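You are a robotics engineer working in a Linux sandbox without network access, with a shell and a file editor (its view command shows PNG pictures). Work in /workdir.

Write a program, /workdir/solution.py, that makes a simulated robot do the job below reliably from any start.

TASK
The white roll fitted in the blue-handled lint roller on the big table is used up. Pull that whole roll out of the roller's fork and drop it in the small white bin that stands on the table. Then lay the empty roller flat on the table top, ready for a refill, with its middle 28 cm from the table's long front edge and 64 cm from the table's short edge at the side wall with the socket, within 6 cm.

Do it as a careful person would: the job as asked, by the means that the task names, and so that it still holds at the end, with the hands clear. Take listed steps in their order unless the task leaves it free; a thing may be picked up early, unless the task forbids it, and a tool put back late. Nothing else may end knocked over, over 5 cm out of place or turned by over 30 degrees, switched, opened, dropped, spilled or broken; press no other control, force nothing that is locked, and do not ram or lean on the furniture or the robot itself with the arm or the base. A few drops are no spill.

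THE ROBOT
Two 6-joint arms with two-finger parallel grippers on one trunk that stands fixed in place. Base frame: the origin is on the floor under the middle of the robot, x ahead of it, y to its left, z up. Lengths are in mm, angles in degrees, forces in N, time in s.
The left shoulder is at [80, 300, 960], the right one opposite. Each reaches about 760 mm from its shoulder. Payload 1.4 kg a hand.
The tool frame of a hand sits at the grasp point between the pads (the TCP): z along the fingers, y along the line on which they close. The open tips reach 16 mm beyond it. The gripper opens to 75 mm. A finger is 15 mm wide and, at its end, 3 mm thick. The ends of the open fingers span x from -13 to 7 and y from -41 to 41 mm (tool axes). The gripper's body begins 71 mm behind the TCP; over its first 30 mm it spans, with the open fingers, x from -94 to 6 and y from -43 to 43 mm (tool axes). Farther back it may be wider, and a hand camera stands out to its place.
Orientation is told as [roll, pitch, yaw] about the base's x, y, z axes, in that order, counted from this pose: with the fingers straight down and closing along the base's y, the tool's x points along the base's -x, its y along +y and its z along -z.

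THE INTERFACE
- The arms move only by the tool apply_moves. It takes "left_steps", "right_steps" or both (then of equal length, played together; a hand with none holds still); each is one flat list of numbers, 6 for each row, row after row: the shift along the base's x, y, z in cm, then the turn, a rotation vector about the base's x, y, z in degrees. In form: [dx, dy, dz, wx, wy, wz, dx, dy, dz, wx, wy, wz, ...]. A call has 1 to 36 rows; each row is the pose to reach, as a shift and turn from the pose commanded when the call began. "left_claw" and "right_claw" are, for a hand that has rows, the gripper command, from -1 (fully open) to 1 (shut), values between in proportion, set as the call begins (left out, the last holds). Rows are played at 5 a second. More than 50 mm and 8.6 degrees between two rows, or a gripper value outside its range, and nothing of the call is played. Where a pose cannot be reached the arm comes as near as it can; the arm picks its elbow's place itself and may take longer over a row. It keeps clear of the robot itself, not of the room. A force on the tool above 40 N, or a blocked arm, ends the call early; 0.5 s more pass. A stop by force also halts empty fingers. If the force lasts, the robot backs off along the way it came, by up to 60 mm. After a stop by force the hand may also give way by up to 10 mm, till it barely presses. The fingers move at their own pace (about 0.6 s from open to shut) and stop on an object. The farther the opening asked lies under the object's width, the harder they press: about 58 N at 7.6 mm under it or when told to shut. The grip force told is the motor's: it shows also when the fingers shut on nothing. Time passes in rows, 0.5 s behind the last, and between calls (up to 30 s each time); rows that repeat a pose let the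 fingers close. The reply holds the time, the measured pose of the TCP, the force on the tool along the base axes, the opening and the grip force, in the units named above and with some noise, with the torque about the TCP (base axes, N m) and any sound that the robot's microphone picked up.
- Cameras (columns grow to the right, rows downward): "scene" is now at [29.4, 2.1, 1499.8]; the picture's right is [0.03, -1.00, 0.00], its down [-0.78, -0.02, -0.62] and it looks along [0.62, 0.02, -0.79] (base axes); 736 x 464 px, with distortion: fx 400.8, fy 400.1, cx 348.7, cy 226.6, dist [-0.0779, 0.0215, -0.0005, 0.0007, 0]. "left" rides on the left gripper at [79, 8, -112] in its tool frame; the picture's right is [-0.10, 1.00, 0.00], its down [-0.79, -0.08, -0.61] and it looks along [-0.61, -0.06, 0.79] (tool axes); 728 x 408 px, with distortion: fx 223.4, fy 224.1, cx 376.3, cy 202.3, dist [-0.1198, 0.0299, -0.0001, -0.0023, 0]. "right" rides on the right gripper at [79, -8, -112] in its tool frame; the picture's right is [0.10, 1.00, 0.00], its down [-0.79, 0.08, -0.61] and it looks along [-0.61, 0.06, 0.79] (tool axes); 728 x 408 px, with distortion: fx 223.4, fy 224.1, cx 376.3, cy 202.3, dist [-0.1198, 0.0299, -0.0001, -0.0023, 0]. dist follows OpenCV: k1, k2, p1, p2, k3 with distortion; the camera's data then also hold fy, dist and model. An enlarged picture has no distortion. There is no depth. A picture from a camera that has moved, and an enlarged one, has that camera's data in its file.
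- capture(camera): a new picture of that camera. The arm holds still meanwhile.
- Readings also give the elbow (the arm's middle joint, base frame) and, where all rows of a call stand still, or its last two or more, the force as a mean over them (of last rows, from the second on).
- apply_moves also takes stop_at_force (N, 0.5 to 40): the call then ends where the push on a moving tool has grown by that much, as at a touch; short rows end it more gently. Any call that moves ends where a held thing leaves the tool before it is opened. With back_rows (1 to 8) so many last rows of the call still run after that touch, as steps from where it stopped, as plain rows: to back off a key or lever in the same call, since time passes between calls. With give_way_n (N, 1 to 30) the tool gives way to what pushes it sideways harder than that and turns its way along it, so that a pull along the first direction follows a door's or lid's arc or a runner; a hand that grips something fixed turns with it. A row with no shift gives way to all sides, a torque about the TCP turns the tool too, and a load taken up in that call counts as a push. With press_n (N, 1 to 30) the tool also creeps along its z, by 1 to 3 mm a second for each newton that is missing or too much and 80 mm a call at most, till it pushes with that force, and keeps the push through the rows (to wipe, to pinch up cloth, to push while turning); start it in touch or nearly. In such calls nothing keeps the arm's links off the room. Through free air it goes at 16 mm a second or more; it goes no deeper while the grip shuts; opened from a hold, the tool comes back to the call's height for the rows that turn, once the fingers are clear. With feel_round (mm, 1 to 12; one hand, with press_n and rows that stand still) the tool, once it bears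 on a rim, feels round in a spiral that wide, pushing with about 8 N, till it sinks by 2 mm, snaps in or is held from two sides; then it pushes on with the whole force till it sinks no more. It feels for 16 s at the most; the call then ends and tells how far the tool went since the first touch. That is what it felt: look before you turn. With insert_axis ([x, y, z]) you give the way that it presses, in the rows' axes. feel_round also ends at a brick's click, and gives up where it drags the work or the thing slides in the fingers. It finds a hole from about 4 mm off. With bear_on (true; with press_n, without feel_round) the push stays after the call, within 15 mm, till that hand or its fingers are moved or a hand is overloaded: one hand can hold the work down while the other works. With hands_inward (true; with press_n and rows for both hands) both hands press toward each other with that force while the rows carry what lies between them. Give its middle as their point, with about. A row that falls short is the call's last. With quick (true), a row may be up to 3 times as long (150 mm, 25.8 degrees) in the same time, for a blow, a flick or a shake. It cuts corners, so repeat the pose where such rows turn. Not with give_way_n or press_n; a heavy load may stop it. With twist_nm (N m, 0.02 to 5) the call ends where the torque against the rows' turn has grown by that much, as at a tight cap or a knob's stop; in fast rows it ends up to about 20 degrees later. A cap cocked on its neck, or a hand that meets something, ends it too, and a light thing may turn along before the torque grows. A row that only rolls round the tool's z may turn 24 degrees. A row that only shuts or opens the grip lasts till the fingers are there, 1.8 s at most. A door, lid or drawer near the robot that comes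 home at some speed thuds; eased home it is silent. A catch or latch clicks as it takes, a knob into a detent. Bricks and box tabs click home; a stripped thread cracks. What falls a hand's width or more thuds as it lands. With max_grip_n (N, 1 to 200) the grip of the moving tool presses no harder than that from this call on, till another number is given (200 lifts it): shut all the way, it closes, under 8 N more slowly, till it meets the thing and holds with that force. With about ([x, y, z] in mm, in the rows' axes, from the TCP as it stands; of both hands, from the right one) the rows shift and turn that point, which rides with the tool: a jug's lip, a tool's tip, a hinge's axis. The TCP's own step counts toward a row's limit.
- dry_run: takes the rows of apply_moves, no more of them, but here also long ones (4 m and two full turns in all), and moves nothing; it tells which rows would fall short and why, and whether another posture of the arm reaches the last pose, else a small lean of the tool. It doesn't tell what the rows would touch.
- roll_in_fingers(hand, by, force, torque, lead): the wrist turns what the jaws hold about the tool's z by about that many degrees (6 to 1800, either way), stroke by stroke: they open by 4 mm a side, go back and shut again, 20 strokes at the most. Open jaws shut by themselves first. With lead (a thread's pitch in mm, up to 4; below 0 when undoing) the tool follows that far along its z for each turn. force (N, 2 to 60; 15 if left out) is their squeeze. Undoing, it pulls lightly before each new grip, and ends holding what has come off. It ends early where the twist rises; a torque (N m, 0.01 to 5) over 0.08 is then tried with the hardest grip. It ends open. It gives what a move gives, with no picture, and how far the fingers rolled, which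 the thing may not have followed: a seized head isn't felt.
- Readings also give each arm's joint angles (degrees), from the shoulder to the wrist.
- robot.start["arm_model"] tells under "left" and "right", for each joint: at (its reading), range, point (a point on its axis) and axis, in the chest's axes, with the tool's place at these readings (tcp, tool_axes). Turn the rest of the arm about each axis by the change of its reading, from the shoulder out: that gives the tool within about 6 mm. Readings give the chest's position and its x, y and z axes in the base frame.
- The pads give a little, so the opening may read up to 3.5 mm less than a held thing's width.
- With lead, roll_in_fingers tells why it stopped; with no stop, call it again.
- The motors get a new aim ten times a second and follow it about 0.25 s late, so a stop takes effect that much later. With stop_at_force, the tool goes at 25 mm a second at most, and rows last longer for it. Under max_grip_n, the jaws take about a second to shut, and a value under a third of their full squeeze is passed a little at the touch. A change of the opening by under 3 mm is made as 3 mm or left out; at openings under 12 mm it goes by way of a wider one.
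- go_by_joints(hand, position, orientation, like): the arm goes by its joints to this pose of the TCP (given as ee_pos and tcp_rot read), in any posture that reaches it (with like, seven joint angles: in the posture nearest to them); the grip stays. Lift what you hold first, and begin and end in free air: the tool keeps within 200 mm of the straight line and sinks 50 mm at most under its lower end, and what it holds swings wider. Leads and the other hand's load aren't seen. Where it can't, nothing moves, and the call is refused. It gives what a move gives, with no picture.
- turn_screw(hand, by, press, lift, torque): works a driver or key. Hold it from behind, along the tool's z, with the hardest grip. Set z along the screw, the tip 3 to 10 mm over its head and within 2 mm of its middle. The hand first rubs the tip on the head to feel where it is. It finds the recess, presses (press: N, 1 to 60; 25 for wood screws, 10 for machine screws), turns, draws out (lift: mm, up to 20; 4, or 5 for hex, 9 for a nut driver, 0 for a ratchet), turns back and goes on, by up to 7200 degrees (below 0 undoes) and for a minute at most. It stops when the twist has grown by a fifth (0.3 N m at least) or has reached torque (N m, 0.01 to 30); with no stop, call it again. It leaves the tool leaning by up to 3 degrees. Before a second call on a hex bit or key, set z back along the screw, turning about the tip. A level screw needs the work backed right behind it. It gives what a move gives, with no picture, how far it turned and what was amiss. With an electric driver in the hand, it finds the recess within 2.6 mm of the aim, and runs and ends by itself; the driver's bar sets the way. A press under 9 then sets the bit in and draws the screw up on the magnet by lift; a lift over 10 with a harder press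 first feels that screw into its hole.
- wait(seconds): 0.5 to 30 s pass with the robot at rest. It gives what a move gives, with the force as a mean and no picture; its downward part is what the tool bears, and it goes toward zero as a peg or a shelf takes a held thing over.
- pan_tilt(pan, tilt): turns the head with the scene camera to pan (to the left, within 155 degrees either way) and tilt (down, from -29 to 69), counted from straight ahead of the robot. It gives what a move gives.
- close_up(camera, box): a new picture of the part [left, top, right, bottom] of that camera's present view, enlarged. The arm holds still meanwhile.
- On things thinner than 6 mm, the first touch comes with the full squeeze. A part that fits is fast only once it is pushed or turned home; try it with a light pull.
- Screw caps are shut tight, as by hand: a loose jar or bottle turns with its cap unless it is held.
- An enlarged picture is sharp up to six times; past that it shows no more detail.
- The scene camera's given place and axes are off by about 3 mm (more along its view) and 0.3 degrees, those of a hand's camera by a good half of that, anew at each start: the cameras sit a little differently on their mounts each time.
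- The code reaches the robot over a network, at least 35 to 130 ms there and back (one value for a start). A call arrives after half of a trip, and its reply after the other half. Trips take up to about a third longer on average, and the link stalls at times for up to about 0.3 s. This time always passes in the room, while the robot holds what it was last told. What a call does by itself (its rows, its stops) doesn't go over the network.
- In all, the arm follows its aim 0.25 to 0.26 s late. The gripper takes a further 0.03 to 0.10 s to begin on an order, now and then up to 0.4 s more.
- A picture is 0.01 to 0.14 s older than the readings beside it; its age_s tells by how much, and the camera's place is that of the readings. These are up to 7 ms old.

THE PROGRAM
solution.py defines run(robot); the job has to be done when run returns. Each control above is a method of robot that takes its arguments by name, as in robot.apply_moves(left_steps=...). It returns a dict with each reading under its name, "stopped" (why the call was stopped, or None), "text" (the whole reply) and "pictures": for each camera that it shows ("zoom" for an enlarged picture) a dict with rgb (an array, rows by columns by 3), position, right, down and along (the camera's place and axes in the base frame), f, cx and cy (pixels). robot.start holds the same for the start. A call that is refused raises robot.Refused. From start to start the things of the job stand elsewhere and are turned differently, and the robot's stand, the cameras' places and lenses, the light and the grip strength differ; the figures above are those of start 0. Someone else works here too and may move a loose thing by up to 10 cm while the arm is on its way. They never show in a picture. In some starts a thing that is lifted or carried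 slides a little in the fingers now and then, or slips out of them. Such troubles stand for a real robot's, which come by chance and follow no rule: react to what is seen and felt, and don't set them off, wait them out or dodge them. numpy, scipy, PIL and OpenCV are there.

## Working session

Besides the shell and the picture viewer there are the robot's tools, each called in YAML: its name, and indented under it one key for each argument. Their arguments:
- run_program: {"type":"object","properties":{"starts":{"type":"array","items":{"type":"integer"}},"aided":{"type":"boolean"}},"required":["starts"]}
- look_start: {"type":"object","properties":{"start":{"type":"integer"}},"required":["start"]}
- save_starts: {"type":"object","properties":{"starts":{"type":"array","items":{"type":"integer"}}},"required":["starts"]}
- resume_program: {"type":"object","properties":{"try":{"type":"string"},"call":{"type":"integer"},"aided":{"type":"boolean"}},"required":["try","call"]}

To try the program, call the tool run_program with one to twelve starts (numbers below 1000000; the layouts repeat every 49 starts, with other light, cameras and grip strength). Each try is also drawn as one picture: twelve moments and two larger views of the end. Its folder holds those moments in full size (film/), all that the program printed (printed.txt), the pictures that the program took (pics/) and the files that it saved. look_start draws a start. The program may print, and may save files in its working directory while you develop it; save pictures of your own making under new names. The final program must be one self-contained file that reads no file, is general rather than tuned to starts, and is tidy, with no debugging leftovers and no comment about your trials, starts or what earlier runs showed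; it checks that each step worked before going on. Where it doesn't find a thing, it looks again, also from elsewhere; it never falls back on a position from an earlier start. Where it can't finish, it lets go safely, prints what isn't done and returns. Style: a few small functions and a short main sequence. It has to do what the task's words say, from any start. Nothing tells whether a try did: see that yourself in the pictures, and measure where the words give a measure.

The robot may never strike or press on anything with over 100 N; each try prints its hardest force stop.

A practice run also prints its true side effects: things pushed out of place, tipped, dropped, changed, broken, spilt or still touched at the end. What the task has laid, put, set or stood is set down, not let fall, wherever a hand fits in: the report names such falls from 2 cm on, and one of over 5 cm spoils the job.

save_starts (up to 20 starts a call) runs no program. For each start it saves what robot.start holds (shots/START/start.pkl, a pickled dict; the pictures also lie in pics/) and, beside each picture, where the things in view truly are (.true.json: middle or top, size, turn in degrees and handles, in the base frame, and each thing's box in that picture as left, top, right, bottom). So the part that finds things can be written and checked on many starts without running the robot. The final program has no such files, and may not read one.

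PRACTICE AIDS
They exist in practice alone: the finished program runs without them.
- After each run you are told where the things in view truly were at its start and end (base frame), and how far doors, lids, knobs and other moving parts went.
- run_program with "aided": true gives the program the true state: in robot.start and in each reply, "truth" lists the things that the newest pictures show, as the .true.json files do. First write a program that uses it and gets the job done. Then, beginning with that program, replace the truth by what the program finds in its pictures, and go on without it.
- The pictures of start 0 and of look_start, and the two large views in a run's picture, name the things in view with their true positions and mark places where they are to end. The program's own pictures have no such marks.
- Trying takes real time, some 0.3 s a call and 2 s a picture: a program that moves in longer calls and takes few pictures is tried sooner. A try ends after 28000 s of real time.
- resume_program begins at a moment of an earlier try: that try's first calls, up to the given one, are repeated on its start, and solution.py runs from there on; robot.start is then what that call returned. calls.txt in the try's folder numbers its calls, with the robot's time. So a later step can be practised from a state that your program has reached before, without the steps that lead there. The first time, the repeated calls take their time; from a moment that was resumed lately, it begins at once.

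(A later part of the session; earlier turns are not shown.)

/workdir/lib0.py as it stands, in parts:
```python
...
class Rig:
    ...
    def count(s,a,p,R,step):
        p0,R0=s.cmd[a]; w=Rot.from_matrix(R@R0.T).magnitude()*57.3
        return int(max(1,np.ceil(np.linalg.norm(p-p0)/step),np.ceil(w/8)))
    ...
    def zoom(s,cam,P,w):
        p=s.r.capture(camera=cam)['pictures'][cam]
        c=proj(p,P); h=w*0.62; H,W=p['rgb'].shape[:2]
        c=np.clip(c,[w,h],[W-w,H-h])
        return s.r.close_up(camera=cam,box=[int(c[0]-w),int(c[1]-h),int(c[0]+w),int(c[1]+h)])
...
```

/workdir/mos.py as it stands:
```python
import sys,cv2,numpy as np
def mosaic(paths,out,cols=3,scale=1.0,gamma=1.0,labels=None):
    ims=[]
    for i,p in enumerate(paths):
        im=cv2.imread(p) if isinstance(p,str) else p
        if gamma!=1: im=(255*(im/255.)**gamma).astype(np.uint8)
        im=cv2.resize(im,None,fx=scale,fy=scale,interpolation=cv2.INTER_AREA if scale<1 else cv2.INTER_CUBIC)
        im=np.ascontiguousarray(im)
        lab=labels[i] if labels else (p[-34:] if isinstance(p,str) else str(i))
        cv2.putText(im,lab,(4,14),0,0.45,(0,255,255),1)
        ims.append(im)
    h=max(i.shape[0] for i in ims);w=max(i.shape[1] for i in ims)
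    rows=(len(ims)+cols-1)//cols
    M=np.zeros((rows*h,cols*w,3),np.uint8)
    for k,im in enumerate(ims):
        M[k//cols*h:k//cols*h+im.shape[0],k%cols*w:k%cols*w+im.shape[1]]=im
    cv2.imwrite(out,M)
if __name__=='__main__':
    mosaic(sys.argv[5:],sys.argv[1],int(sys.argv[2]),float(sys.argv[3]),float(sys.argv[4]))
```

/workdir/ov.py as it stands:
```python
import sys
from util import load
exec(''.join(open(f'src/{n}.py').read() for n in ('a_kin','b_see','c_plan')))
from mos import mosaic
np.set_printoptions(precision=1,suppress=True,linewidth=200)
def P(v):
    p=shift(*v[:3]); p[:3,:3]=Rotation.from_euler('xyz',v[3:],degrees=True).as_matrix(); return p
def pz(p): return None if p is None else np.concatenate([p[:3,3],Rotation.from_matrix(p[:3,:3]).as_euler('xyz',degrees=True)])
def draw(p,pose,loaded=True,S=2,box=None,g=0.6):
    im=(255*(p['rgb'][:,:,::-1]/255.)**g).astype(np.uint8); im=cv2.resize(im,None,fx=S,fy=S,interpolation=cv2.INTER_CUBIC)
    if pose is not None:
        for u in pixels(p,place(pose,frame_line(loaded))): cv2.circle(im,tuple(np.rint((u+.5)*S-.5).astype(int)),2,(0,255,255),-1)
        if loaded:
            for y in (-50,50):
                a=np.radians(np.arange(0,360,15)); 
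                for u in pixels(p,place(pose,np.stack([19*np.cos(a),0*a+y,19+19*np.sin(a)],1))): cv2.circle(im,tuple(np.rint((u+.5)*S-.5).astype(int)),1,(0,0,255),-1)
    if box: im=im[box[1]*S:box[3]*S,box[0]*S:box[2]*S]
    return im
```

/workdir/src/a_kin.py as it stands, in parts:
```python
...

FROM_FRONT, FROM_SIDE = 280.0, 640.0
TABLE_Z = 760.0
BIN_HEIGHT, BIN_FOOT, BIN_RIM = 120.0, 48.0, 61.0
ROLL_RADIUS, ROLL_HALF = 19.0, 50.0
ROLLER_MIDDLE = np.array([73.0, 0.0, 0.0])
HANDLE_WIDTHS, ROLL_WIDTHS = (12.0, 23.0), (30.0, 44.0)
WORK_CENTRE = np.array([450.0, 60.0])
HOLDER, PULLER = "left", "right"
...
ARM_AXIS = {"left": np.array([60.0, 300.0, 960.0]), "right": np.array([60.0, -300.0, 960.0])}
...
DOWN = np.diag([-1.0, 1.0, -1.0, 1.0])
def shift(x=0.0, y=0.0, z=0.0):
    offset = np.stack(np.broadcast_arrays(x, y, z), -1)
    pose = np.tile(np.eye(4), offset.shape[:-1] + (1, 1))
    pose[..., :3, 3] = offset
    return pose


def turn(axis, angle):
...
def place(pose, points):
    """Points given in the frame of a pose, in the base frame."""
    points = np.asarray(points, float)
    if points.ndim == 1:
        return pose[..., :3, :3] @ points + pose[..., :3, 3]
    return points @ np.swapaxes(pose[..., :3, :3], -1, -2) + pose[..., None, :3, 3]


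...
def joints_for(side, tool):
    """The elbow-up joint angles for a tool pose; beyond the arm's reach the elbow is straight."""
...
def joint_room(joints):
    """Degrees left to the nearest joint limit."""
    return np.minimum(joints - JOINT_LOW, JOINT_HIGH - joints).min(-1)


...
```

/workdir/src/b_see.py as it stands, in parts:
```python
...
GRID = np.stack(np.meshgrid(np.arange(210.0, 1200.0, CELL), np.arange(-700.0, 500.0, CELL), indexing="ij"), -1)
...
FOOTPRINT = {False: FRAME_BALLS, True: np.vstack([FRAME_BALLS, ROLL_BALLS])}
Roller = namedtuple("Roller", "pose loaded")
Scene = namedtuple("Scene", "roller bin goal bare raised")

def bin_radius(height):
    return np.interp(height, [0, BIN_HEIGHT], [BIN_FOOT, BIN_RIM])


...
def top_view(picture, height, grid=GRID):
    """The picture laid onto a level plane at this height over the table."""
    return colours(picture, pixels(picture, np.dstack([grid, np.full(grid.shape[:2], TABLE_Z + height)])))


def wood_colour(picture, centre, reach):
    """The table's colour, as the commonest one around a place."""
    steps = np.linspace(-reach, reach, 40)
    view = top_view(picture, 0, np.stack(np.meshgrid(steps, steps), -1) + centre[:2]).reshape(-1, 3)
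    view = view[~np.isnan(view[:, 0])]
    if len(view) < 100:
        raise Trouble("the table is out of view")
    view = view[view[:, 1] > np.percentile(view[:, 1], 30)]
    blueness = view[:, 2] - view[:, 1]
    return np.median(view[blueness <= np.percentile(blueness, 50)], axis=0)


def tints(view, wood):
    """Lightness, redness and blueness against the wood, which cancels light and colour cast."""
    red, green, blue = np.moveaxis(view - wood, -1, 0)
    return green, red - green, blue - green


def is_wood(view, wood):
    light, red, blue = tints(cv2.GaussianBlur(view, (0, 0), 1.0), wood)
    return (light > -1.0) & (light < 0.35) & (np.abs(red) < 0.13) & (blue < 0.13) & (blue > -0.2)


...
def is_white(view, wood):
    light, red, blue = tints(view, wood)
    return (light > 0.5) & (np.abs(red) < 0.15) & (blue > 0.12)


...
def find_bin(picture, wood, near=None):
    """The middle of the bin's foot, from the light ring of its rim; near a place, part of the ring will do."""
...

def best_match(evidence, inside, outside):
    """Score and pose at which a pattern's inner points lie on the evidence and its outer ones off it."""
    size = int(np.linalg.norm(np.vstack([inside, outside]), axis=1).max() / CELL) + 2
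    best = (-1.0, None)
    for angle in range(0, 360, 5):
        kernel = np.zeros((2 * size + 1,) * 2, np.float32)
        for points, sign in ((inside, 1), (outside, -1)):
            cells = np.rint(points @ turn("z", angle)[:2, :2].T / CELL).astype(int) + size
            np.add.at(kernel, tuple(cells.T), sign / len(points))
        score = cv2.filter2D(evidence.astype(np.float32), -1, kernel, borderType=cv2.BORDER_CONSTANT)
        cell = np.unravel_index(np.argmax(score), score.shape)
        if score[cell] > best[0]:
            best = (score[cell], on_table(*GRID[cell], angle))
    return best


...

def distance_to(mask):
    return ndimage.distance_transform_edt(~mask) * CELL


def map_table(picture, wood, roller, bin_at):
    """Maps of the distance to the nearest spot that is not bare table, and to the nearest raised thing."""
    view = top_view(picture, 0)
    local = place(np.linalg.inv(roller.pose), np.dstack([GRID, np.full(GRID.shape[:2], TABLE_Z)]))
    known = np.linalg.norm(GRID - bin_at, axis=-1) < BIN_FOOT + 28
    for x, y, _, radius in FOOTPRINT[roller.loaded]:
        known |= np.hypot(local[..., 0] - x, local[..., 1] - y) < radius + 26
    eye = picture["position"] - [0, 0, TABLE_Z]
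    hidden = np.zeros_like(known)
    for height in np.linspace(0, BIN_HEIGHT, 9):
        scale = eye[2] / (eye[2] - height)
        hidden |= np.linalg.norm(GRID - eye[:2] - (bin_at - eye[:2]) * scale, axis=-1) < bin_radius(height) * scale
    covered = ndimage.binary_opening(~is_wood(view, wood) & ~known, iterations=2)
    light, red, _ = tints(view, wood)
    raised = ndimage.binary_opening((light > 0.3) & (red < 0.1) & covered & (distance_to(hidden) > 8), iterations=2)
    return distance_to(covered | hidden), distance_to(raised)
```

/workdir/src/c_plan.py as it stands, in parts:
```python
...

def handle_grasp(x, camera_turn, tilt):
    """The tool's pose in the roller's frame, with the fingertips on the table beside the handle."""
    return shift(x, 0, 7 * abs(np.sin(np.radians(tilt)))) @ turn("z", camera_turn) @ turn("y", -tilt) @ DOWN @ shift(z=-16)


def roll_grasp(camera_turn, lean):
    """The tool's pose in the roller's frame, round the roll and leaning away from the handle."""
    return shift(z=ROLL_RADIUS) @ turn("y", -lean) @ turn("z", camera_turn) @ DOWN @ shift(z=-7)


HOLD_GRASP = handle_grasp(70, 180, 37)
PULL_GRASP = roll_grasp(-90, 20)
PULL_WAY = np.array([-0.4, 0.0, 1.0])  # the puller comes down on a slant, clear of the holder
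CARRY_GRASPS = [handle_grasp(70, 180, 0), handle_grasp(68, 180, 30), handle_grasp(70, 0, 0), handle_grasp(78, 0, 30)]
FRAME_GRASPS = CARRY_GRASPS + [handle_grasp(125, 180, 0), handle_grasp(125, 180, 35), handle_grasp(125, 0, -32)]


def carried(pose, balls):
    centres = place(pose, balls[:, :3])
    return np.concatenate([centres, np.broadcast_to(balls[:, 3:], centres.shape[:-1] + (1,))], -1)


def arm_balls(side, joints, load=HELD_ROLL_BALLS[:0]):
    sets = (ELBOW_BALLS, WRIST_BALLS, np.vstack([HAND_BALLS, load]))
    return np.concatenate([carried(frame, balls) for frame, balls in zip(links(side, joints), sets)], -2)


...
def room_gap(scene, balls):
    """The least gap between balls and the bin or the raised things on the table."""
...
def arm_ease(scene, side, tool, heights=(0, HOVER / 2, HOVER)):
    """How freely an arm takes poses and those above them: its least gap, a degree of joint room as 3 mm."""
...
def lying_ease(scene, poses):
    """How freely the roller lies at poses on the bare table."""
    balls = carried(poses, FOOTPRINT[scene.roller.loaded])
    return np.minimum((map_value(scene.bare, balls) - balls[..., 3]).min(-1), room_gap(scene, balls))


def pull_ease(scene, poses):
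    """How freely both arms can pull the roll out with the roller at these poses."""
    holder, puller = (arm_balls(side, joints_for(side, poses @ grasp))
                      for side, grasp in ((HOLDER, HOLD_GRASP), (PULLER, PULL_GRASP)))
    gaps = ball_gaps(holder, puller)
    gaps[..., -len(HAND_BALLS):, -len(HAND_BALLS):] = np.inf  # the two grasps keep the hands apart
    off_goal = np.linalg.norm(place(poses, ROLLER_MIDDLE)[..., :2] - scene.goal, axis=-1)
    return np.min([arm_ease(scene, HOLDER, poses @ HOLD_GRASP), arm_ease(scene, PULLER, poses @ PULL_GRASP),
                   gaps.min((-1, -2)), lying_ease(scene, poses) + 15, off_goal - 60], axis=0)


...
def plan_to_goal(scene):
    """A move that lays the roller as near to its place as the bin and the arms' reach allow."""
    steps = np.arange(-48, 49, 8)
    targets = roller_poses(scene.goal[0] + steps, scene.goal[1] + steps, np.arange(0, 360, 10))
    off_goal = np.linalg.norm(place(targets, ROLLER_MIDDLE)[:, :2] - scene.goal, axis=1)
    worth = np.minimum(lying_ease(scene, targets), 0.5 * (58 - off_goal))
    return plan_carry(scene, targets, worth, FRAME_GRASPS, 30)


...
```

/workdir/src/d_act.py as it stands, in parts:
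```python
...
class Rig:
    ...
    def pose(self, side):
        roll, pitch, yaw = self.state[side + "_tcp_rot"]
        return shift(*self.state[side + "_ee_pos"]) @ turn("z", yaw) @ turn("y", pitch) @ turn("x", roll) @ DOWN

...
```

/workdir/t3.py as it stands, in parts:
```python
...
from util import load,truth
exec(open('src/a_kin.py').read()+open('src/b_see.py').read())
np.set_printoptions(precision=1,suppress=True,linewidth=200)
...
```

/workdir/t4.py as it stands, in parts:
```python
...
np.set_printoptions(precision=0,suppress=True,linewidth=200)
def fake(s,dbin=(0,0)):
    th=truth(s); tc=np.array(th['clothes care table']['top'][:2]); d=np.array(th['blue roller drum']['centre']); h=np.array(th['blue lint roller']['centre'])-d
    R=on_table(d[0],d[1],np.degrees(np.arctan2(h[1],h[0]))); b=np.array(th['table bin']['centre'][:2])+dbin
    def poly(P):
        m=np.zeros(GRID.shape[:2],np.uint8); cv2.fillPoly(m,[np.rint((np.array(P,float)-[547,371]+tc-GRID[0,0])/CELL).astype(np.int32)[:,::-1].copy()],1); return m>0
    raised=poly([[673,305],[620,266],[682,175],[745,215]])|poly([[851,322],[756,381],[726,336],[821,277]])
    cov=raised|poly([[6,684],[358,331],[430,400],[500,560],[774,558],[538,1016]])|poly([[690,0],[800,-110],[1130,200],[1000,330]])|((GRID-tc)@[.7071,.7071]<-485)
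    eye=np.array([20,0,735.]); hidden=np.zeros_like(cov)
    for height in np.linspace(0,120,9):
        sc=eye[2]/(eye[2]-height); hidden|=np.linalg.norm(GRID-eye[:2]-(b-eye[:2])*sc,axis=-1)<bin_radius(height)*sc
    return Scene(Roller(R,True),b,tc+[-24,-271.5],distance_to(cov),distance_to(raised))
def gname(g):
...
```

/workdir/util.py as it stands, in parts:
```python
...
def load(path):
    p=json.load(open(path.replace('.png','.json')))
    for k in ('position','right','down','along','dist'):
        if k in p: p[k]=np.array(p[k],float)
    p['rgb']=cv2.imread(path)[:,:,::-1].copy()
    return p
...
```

```bash
cd /workdir && cat > t8.py <<'EOF'
from t4 import *
sc=fake(37)
for side in ARM_AXIS:
    for i,g in enumerate(FRAME_GRASPS+[handle_grasp(70,0,45),handle_grasp(64,0,40),handle_grasp(78,0,40)]):
        out=[]
        for h in (0,40,80):
            q=joints_for(side,shift(z=h)@sc.roller.pose@g); out.append('%.0f/%.0f'%(3*joint_room(q),room_gap(sc,arm_balls(side,q))))
        print(side,i,out,q)
print(lying_ease(sc,sc.roller.pose), room_gap(sc,carried(sc.roller.pose,FOOTPRINT[True])))
EOF
python3 t8.py; sed -n 1,60p runs/017_start0/log.txt | cut -c1-200
```

```text
left 0 ['-135/66', '-135/95', '-135/103'] [ -26.   76.   14.   90.   -0. -163.]
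left 1 ['-148/62', '-148/72', '-148/90'] [ -23.   79.   14.  116.   -7. -167.]
left 2 ['-25/70', '-25/86', '-25/109'] [-23.  78.  14.  89.  -0.  15.]
left 3 ['45/62', '24/73', '-25/86'] [-26.  76.  14.  62.   8.  15.]
left 4 ['-139/56', '-139/80', '-139/88'] [ -24.   77.   14.   89.   -0. -164.]
left 5 ['-154/60', '-154/66', '-154/79'] [ -22.   81.   14.  120.   -7. -169.]
left 6 ['-59/65', '-67/79', '-76/99'] [-21.  84.  14. 113.  -6.  10.]
left 7 ['166/81', '162/82', '153/91'] [-27.  48.  73.  15.  13.  14.]
left 8 ['149/82', '143/85', '131/94'] [-27.  51.  66.  25.  12.  14.]
left 9 ['130/72', '123/74', '110/85'] [-27.  55.  59.  28.  11.  14.]
right 0 ['-54/118', '-54/140', '-54/139'] [ 35.  77.  14.  89.  -0. 136.]
right 1 ['-82/111', '-82/106', '-82/100'] [ 30.  79.  14. 111.  18. 145.]
right 2 ['-25/112', '-25/107', '-25/104'] [ 30.  78.  14.  88.  -0. -39.]
right 3 ['-25/111', '-25/129', '-25/141'] [ 35.  77.  14.  67. -20. -40.]
right 4 ['-64/123', '-64/118', '-64/113'] [ 32.  78.  14.  88.  -0. 139.]
right 5 ['-96/82', '-96/81', '-96/76'] [ 26.  81.  14. 115.  19. 150.]
right 6 ['-48/53', '-57/60', '-65/59'] [ 24.  84.  14. 110.  16. -28.]
right 7 ['-25/85', '-25/88', '-25/103'] [ 39.  78.  14.  54. -32. -38.]
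right 8 ['-25/96', '-25/103', '-25/116'] [ 38.  78.  14.  59. -28. -39.]
right 9 ['-25/94', '-25/102', '-25/114'] [ 37.  78.  14.  58. -28. -38.]
38.41487374764082 38.41487374764082
>> look []
  #1 3.2 l 13 [-97.  235.4  53.6   3.6 -10.   44.8] -> [299.  538.4 939.8] [ 0.3 -9.5 45.1] F [ 0.4  0.4 -0.4] gap 75.0  
  #2 6.4 r 13 [ -99.5 -235.7   58.5   -3.6   -9.4  -45. ] -> [ 299.6 -538.4  940.5] [ -0.2  -9.5 -44.7] F [ 0.9 -0.3 -0.6] gap 75.0  
  #3 7.5 pan_tilt {'pan': -8, 'tilt': 53}
      T ('roller', [562.0, 169.0, 774.0], 60.0, 0) ('bin', [547.0, -147.0, 820.0], 25.0, 0)
  #4 -1.0 capture {'camera': 'scene'}
      T ('roller', [562.0, 169.0, 774.0], 60.0, 0) ('bin', [547.0, -147.0, 820.0], 25.0, 0)
<< find_corner [ 794.9 -552.1  760.     0.     0.   -44.7] 0.1s
<< find_bin [ 562. -148.] 0.1s
<< spot_roller [514.8 208.5 760.    0.    0.  -30. ] 1.3s
  #5 -1.0 close_up {'camera': 'scene', 'box': [146, 184, 322, 295]}
      T ('roller', [562.0, 169.0, 774.0], 60.0, 0) ('roll', [497.0, 206.0, 779.0], 60.0, 0) ('bin', [547.0, -147.0, 820.0], 25.0, 0)
<< holds_roll True 0.0s
<< look Scene(rol [513.3 207.2 760.    0.   -0.  -29.5] loaded True mid [576.9 171.2] bin [ 562. -148.] goal [537.2  97.2]) 1.8s
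  #6 -1.0 capture {'camera': 'scene'}
      T ('roller', [562.0, 169.0, 774.0], 60.0, 0) ('roll', [497.0, 206.0, 779.0], 60.0, 0) ('bin', [547.0, -147.0, 820.0], 25.0, 0)
  #7 -1.0 close_up {'camera': 'scene', 'box': [317, 163, 438, 239]}
      T ('roller', [562.0, 169.0, 774.0], 60.0, 0) ('bin', [547.0, -147.0, 820.0], 25.0, 0)
<< plan_to_work_place Carry(left grasp [ 70.    0.   17.4 180.   30.  180. ] to mid [460. 165.] hd 70 n 17) 0.2s
>> carry []
>> approach ['left']
  #8 11.9 l 5 [0. 0. 0. 0. 0. 0.] -> [298.7 538.  940.1] [ 0.3 -9.4 45.1] F [ 0.9  1.2 -0.2] gap 40.0  
  #9 15.9 l 17 [ 275.7 -365.9  -85.9    2.9  -21.3  -73.7] -> [570.9 174.7 859.4] [  0.  -29.6 -28.9] F [-8.2  1.7 -1.2] gap 40.0  
  #10 -1.0 capture {'camera': 'left'}
      T ('roller', [562.0, 169.0, 774.0], 60.0, 0) ('bin', [547.0, -147.0, 820.0], 25.0, 0)
<< sight_roller [492.1 200.8 760.   -1.5   1.5 -27.2] 0.0s
  #11 17.1 l 2 [-14.3  -5.2 -38.9  -0.8   1.7   1.8] -> [562.8 168.8 826.3] [ -1.3 -29.5 -27.1] F [1.5 0.1 1.7] gap 40.0  
  #12 17.9 l 1 [-5.   0.6 -4.7  0.1  0.8  0.5] -> [558.6 169.4 821.5] [ -1.7 -28.9 -26.5] F [3.  0.2 1.4] gap 40.0  
  #13 18.6 l 1 [-1.6  0.1 -0.8  0.2  0.3  0.1] -> [556.2 169.1 819.4] [ -1.8 -28.5 -26.5] F [1.4 0.6 0.8] gap 40.0  
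  #14 -1.0 capture {'camera': 'left'}
      T ('roller', [562.0, 169.0, 774.0], 60.0, 0) ('roll', [497.0, 206.0, 779.0], 60.0, 0) ('bin', [547.0, -147.0, 820.0], 25.0, 0)
<< sight_roller [491.4 201.1 760.4  -1.9   1.5 -27.5] 0.0s
  #15 19.8 l 2 [ -1.5   0.2 -27.5  -0.3   0.2  -0.1] -> [554.5 168.7 792.6] [ -1.9 -28.5 -26.5] F [ 0.9 -0.1  1.6] gap 40.0  
  #16 20.5 l 1 [-0.2 -0.1 -4.   0.   0.   0. ] -> [554.1 168.9 787.4] [ -1.9 -28.4 -26.5] F [-1.6  1.4  2.1] gap 40.0  
  #17 21.3 l 1 [-0.2 -0.1 -4.   0.   0.   0. ] -> [555.  168.5 784.7] [ -1.8 -28.6 -26.5] F [3.  0.  1.9] gap 40.0  
  #18 22.1 l 1 [-0.2 -0.1 -4.   0.   0.   0. ] -> [553.9 168.7 781.1] [ -1.8 -28.5 -26.5] F [-1.  -0.2  1.8] gap 40.0  
  #19 22.9 l 1 [-0.2 -0.1 -4.   0.   0.   0. ] -> [554.5 168.5 777.2] [ -1.8 -28.6 -26.5] F [ 0.3 -0.3  1.7] gap 40.0  
  #20 23.7 l 1 [-0.2 -0.1 -4.   0.   0.   0. ] -> [553.9 168.3 772. ] [ -1.9 -28.5 -26.5] F [-0.5 -0.1  2. ] gap 40.0  
  #21 24.5 l 1 [-0.2 -0.1 -4.   0.   0.   0. ] -> [553.9 168.2 771.6] [ -1.9 -28.5 -26.5] F [-0.9  0.2  4.8] gap 40.0  
  #22 25.4 l 1 [-0.2 -0.1 -4.   0.   0.   0. ] -> [553.9 168.6 771.4] [ -1.9 -28.5 -26.5] F [-6.7  1.   7.1] gap 40.0  
  #23 26.2 l 1 [ 0.4  0.2 10.   0.   0.   0. ] -> [553.8 168.4 772.2] [ -1.9 -28.6 -26.5] F [-0.1 -0.9  0.1] gap 40.0  
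<< touch_down -4.5 0.0s
<< approach None 0.2s
  #24 28.0 l 5 [0. 0. 0. 0. 0. 0.] -> [553.5 167.9 772. ] [ -2.1 -28.5 -26.4] F [-1.3  0.1  1.9] gap 17.7  
  #25 32.2 l 18 [-112.9  -10.8   34.6    0.6   -0.7   99.3] -> [436.1 159.7 802.1] [ -1.8 -28.5  73. ] F [-4.8  3.9 -0.6] gap 17.7  
  #26 33.0 l 1 [  2.1  -2.3 -12.1  -0.1  -0.3  -0. ] -> [438.3 157.  790.9] [ -2.  -28.4  73. ] F [-2.2  3.2  0.2] gap 17.7  
  #27 33.8 l 1 [ 0.  0. -4.  0.  0.  0.] -> [438.9 156.2 788.1] [ -2.2 -28.4  73.1] F [-2.   1.8  1. ] gap 17.7  
  #28 34.5 l 1 [ 0.  0. -4.  0.  0.  0.] -> [440.6 155.6 785.2] [ -2.5 -28.4  73.2] F [-0.4  0.9  1.2] gap 17.7  
  #29 35.3 l 1 [ 0.  0. -4.  0.  0.  0.] -> [440.4 155.5 780.3] [ -2.3 -28.4  73.1] F [-0.8  1.5  0.5] gap 17.7  
  #30 36.1 l 1 [ 0.  0. -4.  0.  0.  0.] -> [440.7 155.4 779.8] [ -2.4 -28.4  73.2] F [-0.4  0.6  2.4] gap 17.7  
  #31 36.9 l 1 [ 0.  0. -4.  0.  0.  0.] -> [441.9 155.9 778.9] [ -2.8 -28.8  73.3] F [-1.3  0.9  3.3] gap 17.7  
  #32 37.7 l 1 [ 0.  0. 10.  0.  0.  0.] -> [440.1 156.8 779.4] [ -2.2 -28.9  73. ] F [-0.4  2.1 -0.8] gap 17.7  
<< touch_down 6.9 0.0s
>> let_go ['left']
  #33 39.5 l 5 [0. 0. 0. 0. 0. 0.] -> [440.1 156.7 779.2] [ -2.2 -28.8  73.1] F [-0.9  0.3  0.2] gap 35.7  
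  #34 40.8 l 4 [ 0.  0. 80.  0.  0.  0.] -> [437.6 158.3 854.1] [ -1.2 -29.   72.5] F [ 0.4  0.6 -2.1] gap 35.7  
<< let_go None 0.0s
<< carry None 0.2s
>> look []
  #35 45.0 l 18 [-100.1  341.    71.7  -15.3   13.2  -22.4] -> [340.7 496.7 928.7] [ 2.5 -8.6 49.4] F [ 0.4  0.5 -1.6] gap 35.7  
```

```bash
cd /workdir && ls runs/017_start*/pics/*zoom.png | tr '\n' ' '; python3 - <<'EOF'
import glob
from mos import mosaic
L=[]
for s in (0,3,16):
    z=sorted(glob.glob(f'/workdir/runs/017_start{s}/pics/*zoom.png'))
    L+= [z[1],z[5],z[7]]
mosaic(L,'/workdir/v/a.png',3,0.7,0.8)
EOF
```

```text
runs/017_start0/pics/006_zoom.png runs/017_start0/pics/008_zoom.png runs/017_start0/pics/046_zoom.png runs/017_start0/pics/048_zoom.png runs/017_start0/pics/127_zoom.png runs/017_start0/pics/129_zoom.png runs/017_start0/pics/167_zoom.png runs/017_start0/pics/169_zoom.png runs/017_start16/pics/006_zoom.png runs/017_start16/pics/008_zoom.png runs/017_start16/pics/053_zoom.png runs/017_start16/pics/055_zoom.png runs/017_start16/pics/130_zoom.png runs/017_start16/pics/132_zoom.png runs/017_start16/pics/170_zoom.png runs/017_start16/pics/172_zoom.png runs/017_start3/pics/006_zoom.png runs/017_start3/pics/008_zoom.png runs/017_start3/pics/046_zoom.png runs/017_start3/pics/048_zoom.png runs/017_start3/pics/122_zoom.png runs/017_start3/pics/124_zoom.png runs/017_start3/pics/164_zoom.png runs/017_start3/pics/166_zoom.png 
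```

View /workdir/v/a.png

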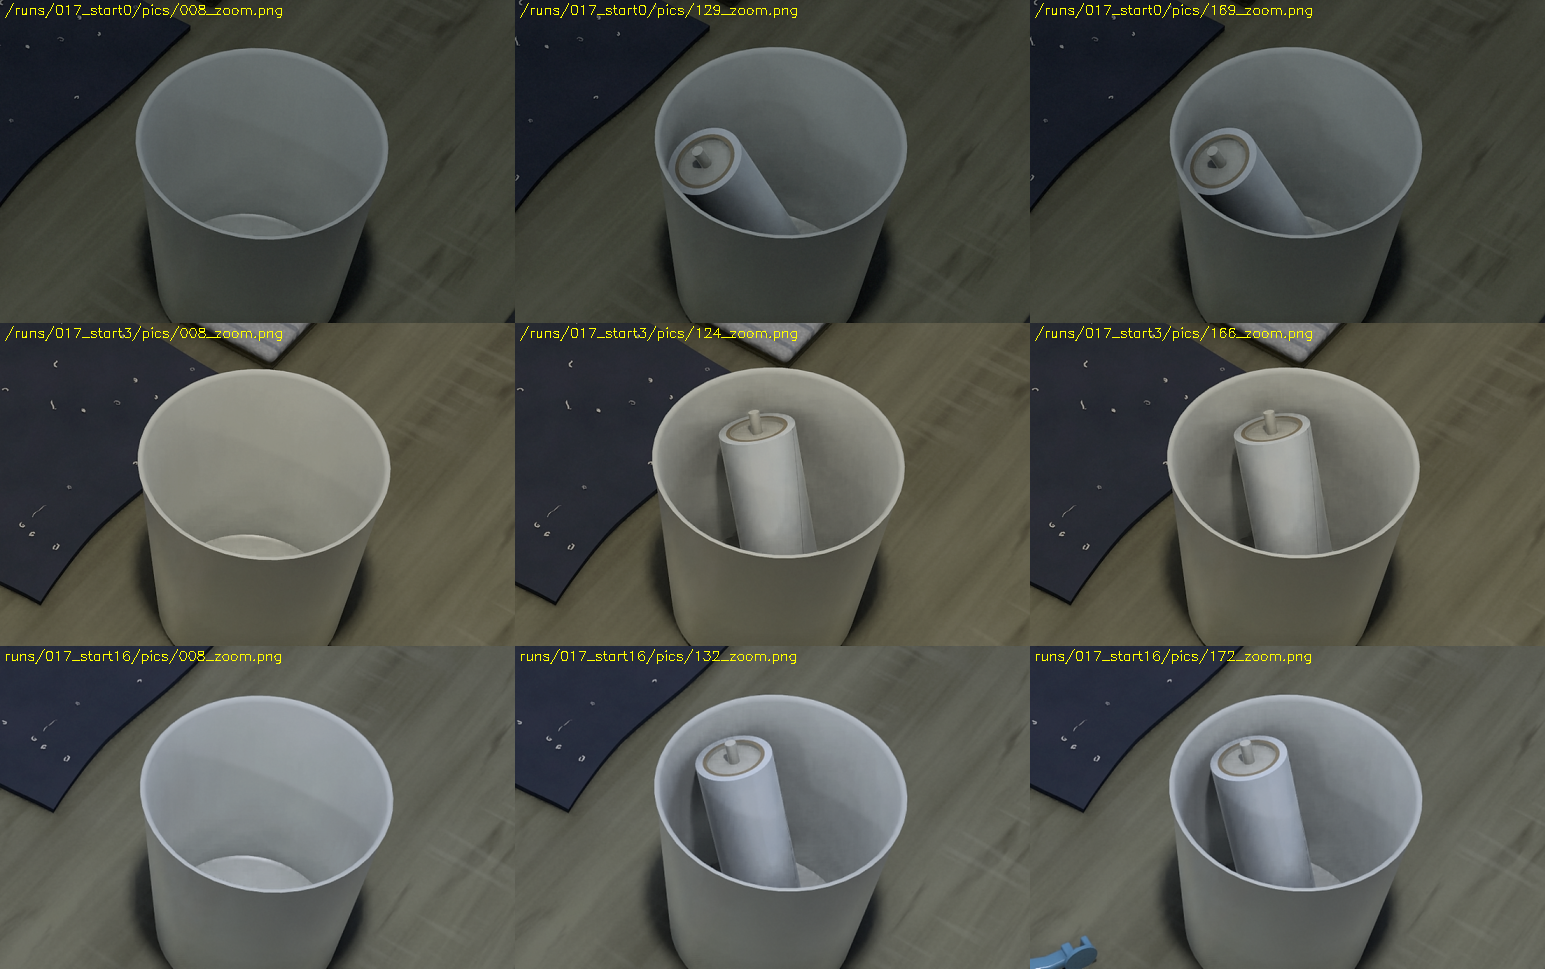

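```bash
cd /workdir && python3 - <<'EOF'
import re
def sub(path,a,b,n=1):
    s=open(path).read(); assert s.count(a)>=1,(path,a); 
    if n==1: assert s.count(a)==1,(path,a,s.count(a))
    open(path,'w').write(s.replace(a,b))
C='src/c_plan.py'
sub(C,'''def handle_grasp(x, camera_turn, tilt):
    """The tool's pose in the roller's frame, with the fingertips on the table beside the handle."""
    return shift(x, 0, 7 * abs(np.sin(np.radians(tilt)))) @ turn("z", camera_turn) @ turn("y", -tilt) @ DOWN @ shift(z=-16)
''','''def table_grasp(x, y, camera_turn, tilt):
    """The tool's pose in a thing's frame, with the fingertips on the table to both sides of a point."""
    tips = shift(x, y, 7 * abs(np.sin(np.radians(tilt))))
    return tips @ turn("z", camera_turn) @ turn("y", -tilt) @ DOWN @ shift(z=-16)
''')
sub(C,'''def roll_grasp(camera_turn, lean):
    """The tool's pose in the roller's frame, round the roll and leaning away from the handle."""
    return shift(z=ROLL_RADIUS) @ turn("y", -lean) @ turn("z", camera_turn) @ DOWN @ shift(z=-7)


HOLD_GRASP = handle_grasp(70, 180, 37)
PULL_GRASP = roll_grasp(-90, 20)
PULL_WAY = np.array([-0.4, 0.0, 1.0])  # the puller comes down on a slant, clear of the holder
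CARRY_GRASPS = [handle_grasp(70, 180, 0), handle_grasp(68, 180, 30), handle_grasp(70, 0, 0), handle_grasp(78, 0, 30)]
FRAME_GRASPS = CARRY_GRASPS + [handle_grasp(125, 180, 0), handle_grasp(125, 180, 35), handle_grasp(125, 0, -32)]
''','''# For the pull the hands lean apart, and the puller comes and goes on a slant.
HOLD_GRASP = table_grasp(70, 0, 180, 37)
PULL_GRASP = shift(z=ROLL_RADIUS) @ turn("y", -20) @ turn("z", -90) @ DOWN @ shift(z=-7)
PULL_WAY = np.array([-0.4, 0.0, 1.0])

# The loaded roller is carried by its handle; the empty one also by its tail or by an arm of its fork.
CARRY_GRASPS = [table_grasp(x, 0, camera_turn, tilt) for x, camera_turn, tilt in
                ((70, 180, 0), (68, 180, 30), (70, 0, 0), (78, 0, 30), (78, 0, 38))]
FRAME_GRASPS = (CARRY_GRASPS + [table_grasp(125, 0, 180, tilt) for tilt in (0, 35)]
                + [table_grasp(15, y, camera_turn, tilt) for tilt in (0, 30) for y in (-56, 56) for camera_turn in (180, 0)])
ROLL_GRASPS = [table_grasp(0, 0, camera_turn, tilt) for tilt in (0, 20) for camera_turn in (-90, 90)]
''')
sub(C,'''    off_goal = np.linalg.norm(place(poses, ROLLER_MIDDLE)[..., :2] - scene.goal, axis=-1)
    return np.min([arm_ease(scene, HOLDER, poses @ HOLD_GRASP), arm_ease(scene, PULLER, poses @ PULL_GRASP),
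                   gaps.min((-1, -2)), lying_ease(scene, poses) + 15, off_goal - 60], axis=0)''','''    return np.min([arm_ease(scene, HOLDER, poses @ HOLD_GRASP), arm_ease(scene, PULLER, poses @ PULL_GRASP),
                   gaps.min((-1, -2)), lying_ease(scene, poses) + 15, off_goal(scene, poses) - 60], axis=0)''')
sub(C,'''def pull_ease(scene, poses):''','''def off_goal(scene, poses):
    return np.linalg.norm(place(poses, ROLLER_MIDDLE)[..., :2] - scene.goal, axis=-1)


def pull_ease(scene, poses):''')
sub(C,'''    off_goal = np.linalg.norm(place(targets, ROLLER_MIDDLE)[:, :2] - scene.goal, axis=1)
    worth = np.minimum(lying_ease(scene, targets), 0.5 * (58 - off_goal))
''','''    worth = np.minimum(lying_ease(scene, targets), 0.5 * (TOLERANCE - off_goal(scene, targets)))
''')
sub('src/a_kin.py','FROM_FRONT, FROM_SIDE = 280.0, 640.0','FROM_FRONT, FROM_SIDE, TOLERANCE = 280.0, 640.0, 60.0')
EOF
sed -i 's/def fake(s,dbin=(0,0)):/def fake(s,dbin=(0,0)):/' t4.py
python3 t4.py 4 10 20 21 29 31 33 37 41 42 43 46 6 23 24| cut -c1-220
```

```text
 4 pe  -57 l g1 to [445.  75.]  100 ease st 113 way 90 end 154 lie 70 pe 41 | r g14 to [665. -42.]   30 ease st 68 way 61 end 57 lie 68 off 0 | drop 75 26 22 0.2 0.6
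10 pe  -48 l g0 to [310.  30.]  140 ease st 73 way 10 end 89 lie 69 pe 40 | l g0 to [488.  64.]   70 ease st 89 way 68 end 35 lie 108 off 0 | drop 75 19 22 0.6 1.1
20 pe   -9 l g0 to [400. 135.]   70 ease st 35 way 38 end 60 lie 79 pe 41 | l g10 to [507.  44.]   10 ease st 56 way 21 end 29 lie 21 off 23 | drop 75 44 22 0.2 0.2
21 pe  -28 l g0 to [295.  75.]  110 ease st 42 way 51 end 98 lie 59 pe 41 | l g7 to [499.  60.] -130 ease st 42 way 13 end 41 lie 13 off 40 | drop 75 45 22 0.2 0.1
29 pe  -26 l g0 to [280. 240.]   90 ease st 86 way 26 end 59 lie 60 pe 36 | l g11 to [523. 100.]  150 ease st 67 way 28 end 59 lie 38 off 0 | drop 75 30 22 0.2 0.4
31 pe  -25 l g0 to [445. 165.]   80 ease st 81 way 48 end 88 lie 28 pe 43 | l g6 to [559.  -8.]  170 ease st 56 way 31 end 34 lie 31 off 0 | drop 75 32 22 0.2 0.6
33 pe  -75 l g0 to [325. 180.]  100 ease st 54 way 51 end 88 lie 31 pe 46 | l g11 to [531.  45.]  180 ease st 89 way 16 end 41 lie 21 off 18 | drop 75 32 22 0.2 0.2
37 pe -152 l g4 to [490. 150.]   70 ease st 70 way 36 end 46 lie 79 pe 41 | l g1 to [559.  -8.]  120 ease st 52 way 61 end 36 lie 94 off 0 | drop 75 25 22 0.1 0.7
41 pe -184 l g2 to [295. 195.]   70 ease st 60 way 45 end 68 lie 25 pe 40 | l g7 to [488.  64.] -140 ease st 76 way 40 end 36 lie 40 off 0 | drop 75 23 22 0.2 0.7
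42 pe  -25 l g0 to [385. 240.]   80 ease st 67 way 32 end 110 lie 34 pe 40 | l g10 to [488.  64.]  -40 ease st 74 way 31 end 44 lie 31 off 0 | drop 75 16 22 0.2 0.6
43 pe  -25 l g0 to [325. 105.]  120 ease st 44 way 60 end 76 lie 105 pe 40 | l g11 to [559.  33.]  180 ease st 82 way 13 end 35 lie 13 off 40 | drop 75 40 22 0.2 0.1
46 pe -185 r g0 to [325.  75.]  130 ease st 47 way 35 end 57 lie 100 pe 43 | l g1 to [559.   0.]  150 ease st 71 way 28 end 30 lie 28 off 8 | drop 75 26 22 0.2 0.9
 6 pe  -95 l g3 to [445. 150.]   70 ease st 158 way 57 end 57 lie 51 pe 52 | r g4 to [594.  28.]   40 ease st 112 way 51 end 52 lie 51 off 0 | drop 75 35 22 0.3 1.1
23 pe  -40 l g2 to [370. 105.]   70 ease st 73 way 67 end 67 lie 68 pe 49 | l g6 to [594.  29.]  120 ease st 59 way 33 end 91 lie 37 off 0 | drop 75 24 22 0.2 1.0
24 pe   72  | r g4 to [594.  28.]   50 ease st 80 way 66 end 36 lie 95 off 0 | drop 75 25 22 0.0 0.9
```

```bash
cd /workdir && python3 - <<'EOF'
def sub(path,a,b,n=1):
    s=open(path).read(); assert s.count(a)>=1,(path,a); 
    if n==1: assert s.count(a)==1,(path,a,s.count(a))
    open(path,'w').write(s.replace(a,b))
C='src/c_plan.py'; B='src/b_see.py'; A='src/a_kin.py'
sub(C,'0.5 * (TOLERANCE - off_goal(scene, targets))','30 - 0.6 * off_goal(scene, targets)')
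sub(A,'HANDLE_WIDTHS, ROLL_WIDTHS = (12.0, 23.0), (30.0, 44.0)','HANDLE_WIDTHS, FORK_WIDTHS, ROLL_WIDTHS = (12.0, 23.0), (5.0, 16.0), (30.0, 44.0)')
sub(B,'Scene = namedtuple("Scene", "roller bin goal bare raised")','Scene = namedtuple("Scene", "roller bin goal bare raised binned loose_roll")')
sub(B,'''def best_match(evidence, inside, outside):''','''def roll_in_bin(picture, bin_at):
    """Whether sharp outlines break the smooth shading of the bin's inside."""
    mouth = square(bin_at, 50, 101)
    edges = ndimage.gaussian_gradient_magnitude(top_view(picture, BIN_HEIGHT, mouth)[..., 1], 1.0)
    return bool(np.mean(edges[np.linalg.norm(mouth - bin_at, axis=-1) < 47] > 0.025) > 0.05)


def best_match(evidence, inside, outside, where=True):''')
sub(B,'''borderType=cv2.BORDER_CONSTANT)
        cell''','''borderType=cv2.BORDER_CONSTANT) * where
        cell''')
sub(B,'''def wood_colour(picture, centre, reach):
    """The table's colour, as the commonest one around a place."""
    steps = np.linspace(-reach, reach, 40)
    view = top_view(picture, 0, np.stack(np.meshgrid(steps, steps), -1) + centre[:2]).reshape(-1, 3)
''','''def square(centre, reach, count):
    steps = np.linspace(-reach, reach, count)
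    return np.stack(np.meshgrid(steps, steps), -1) + centre[:2]


def wood_colour(picture, centre, reach):
    """The table's colour, as the commonest one around a place."""
    view = top_view(picture, 0, square(centre, reach, 40)).reshape(-1, 3)
''')
sub(B,'''def distance_to(mask):''','''def find_roll(picture, wood, where):
    """The pose of a roll that lies loose on the table, its axis along y; or None."""
    inside = np.array(list(itertools.product((-9, 0, 9), range(-40, 41, 8))))
    outside = np.vstack([inside[inside[:, 0] != 0] * [3.6, 1], list(itertools.product(range(-12, 13, 6), (-68, 68)))])
    white = is_white(top_view(picture, ROLL_RADIUS), wood)
    score, pose = best_match(ndimage.gaussian_filter(white * 1.0, 3), inside, outside, where)
    return pose if score > 0.55 else None


def sight_roll(picture, guess, doubt):
    """The loose roll's pose as a hand's camera sees it, or None."""
    near = np.linalg.norm(GRID - guess[:2, 3], axis=-1) < 3 * doubt
    pose = find_roll(picture, wood_colour(picture, guess[:3, 3], 110), near)
    return pose if pose is None or pose[:3, 0] @ guess[:3, 0] > 0 else pose @ turn("z", 180)


def distance_to(mask):''')
sub(B,'''        hidden |= np.linalg.norm(GRID - eye[:2] - (bin_at - eye[:2]) * scale, axis=-1) < bin_radius(height) * scale
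    covered = ndimage.binary_opening(~is_wood(view, wood) & ~known, iterations=2)
    light, red, _ = tints(view, wood)
    raised = ndimage.binary_opening((light > 0.3) & (red < 0.1) & covered & (distance_to(hidden) > 8), iterations=2)
    return distance_to(covered | hidden), distance_to(raised)''','''        hidden |= np.linalg.norm(GRID - eye[:2] - (bin_at - eye[:2]) * scale, axis=-1) < bin_radius(height) * scale + 8
    covered = ndimage.binary_opening(~is_wood(view, wood) & ~known & ~hidden, iterations=2)
    light, red, _ = tints(view, wood)
    raised = ndimage.binary_opening((light > 0.3) & (red < 0.1) & covered, iterations=2)
    unseen = hidden & (distance_to(covered) < 40)
    return distance_to(covered | unseen), distance_to(raised)''')
s=open(C).read()
s+='''


def plan_fetch(scene):
    """The hand and the grasp for taking up the loose roll, or None."""
    options = [(arm_ease(scene, side, scene.loose_roll @ grasp), side, grasp)
               for side in ARM_AXIS if plan_drop(scene, side) is not None for grasp in ROLL_GRASPS]
    ease, side, grasp = max(options, key=lambda option: min(option[0], 20), default=(0, None, None))
    return (side, grasp) if ease > 0 else None
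'''
open(C,'w').write(s)
EOF
sed -i 's/distance_to(cov),distance_to(raised))/distance_to(cov|(hidden\&(distance_to(cov\&~hidden)<40))),distance_to(raised),False,None)/' t4.py
cat > t9.py <<'EOF'
exec(open('ov.py').read())
import glob
for s in (0,3,16):
    z=sorted(glob.glob(f'runs/017_start{s}/pics/*zoom.png')); sc=sorted(glob.glob(f'runs/017_start{s}/pics/*scene.png'))
    b=None
    for f in sc[1:]:
        p=load(f); w=wood_colour(p,WORK_CENTRE,170); nb=find_bin(p,w,b); print(f,nb)
        if b is None: b=nb
    for f in z[1::2]:
        p=load(f); mouth=square(b,50,101)
        e=ndimage.gaussian_gradient_magnitude(top_view(p,BIN_HEIGHT,mouth)[...,1],1.0)[np.linalg.norm(mouth-b,axis=-1)<47]
        print(f,[round(float(np.mean(e>t)),3) for t in (.01,.015,.02,.025,.03,.04)],roll_in_bin(p,b))
EOF
python3 t9.py
```

```text
runs/017_start0/pics/005_scene.png [ 562. -148.]
runs/017_start0/pics/007_scene.png [ 562. -148.]
runs/017_start0/pics/045_scene.png [ 562. -148.]
runs/017_start0/pics/047_scene.png [ 562. -148.]
runs/017_start0/pics/116_scene.png [ 562. -146.]
runs/017_start0/pics/120_scene.png None
runs/017_start0/pics/126_scene.png [ 562. -146.]
runs/017_start0/pics/128_scene.png [ 562. -146.]
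runs/017_start0/pics/166_scene.png [ 562. -146.]
runs/017_start0/pics/168_scene.png [ 562. -146.]
runs/017_start0/pics/008_zoom.png [0.091, 0.024, 0.006, 0.002, 0.001, 0.0] False
runs/017_start0/pics/048_zoom.png [0.092, 0.024, 0.006, 0.003, 0.001, 0.0] False
runs/017_start0/pics/129_zoom.png [0.53, 0.329, 0.237, 0.196, 0.171, 0.148] True
runs/017_start0/pics/169_zoom.png [0.531, 0.326, 0.241, 0.197, 0.172, 0.147] True
runs/017_start3/pics/005_scene.png [ 550. -158.]
runs/017_start3/pics/007_scene.png [ 550. -158.]
runs/017_start3/pics/045_scene.png [ 550. -158.]
runs/017_start3/pics/047_scene.png [ 550. -158.]
runs/017_start3/pics/110_scene.png [ 550. -158.]
runs/017_start3/pics/115_scene.png None
runs/017_start3/pics/121_scene.png [ 550. -158.]
runs/017_start3/pics/123_scene.png [ 550. -158.]
runs/017_start3/pics/163_scene.png [ 550. -158.]
runs/017_start3/pics/165_scene.png [ 550. -158.]
runs/017_start3/pics/008_zoom.png [0.07, 0.014, 0.007, 0.004, 0.002, 0.002] False
runs/017_start3/pics/048_zoom.png [0.07, 0.014, 0.007, 0.003, 0.002, 0.002] False
runs/017_start3/pics/124_zoom.png [0.77, 0.611, 0.49, 0.406, 0.346, 0.272] True
runs/017_start3/pics/166_zoom.png [0.763, 0.613, 0.489, 0.405, 0.346, 0.27] True
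runs/017_start16/pics/005_scene.png [ 514. -172.]
runs/017_start16/pics/007_scene.png [ 514. -172.]
runs/017_start16/pics/052_scene.png [ 514. -172.]
runs/017_start16/pics/054_scene.png [ 514. -172.]
runs/017_start16/pics/118_scene.png [ 514. -170.]
runs/017_start16/pics/123_scene.png None
runs/017_start16/pics/129_scene.png [ 514. -172.]
runs/017_start16/pics/131_scene.png [ 514. -172.]
runs/017_start16/pics/169_scene.png [ 514. -172.]
runs/017_start16/pics/171_scene.png [ 514. -172.]
runs/017_start16/pics/008_zoom.png [0.133, 0.066, 0.032, 0.02, 0.016, 0.014] False
runs/017_start16/pics/055_zoom.png [0.136, 0.067, 0.033, 0.021, 0.016, 0.014] False
runs/017_start16/pics/132_zoom.png [0.727, 0.564, 0.456, 0.39, 0.341, 0.272] True
runs/017_start16/pics/172_zoom.png [0.725, 0.565, 0.455, 0.389, 0.341, 0.272] True
```

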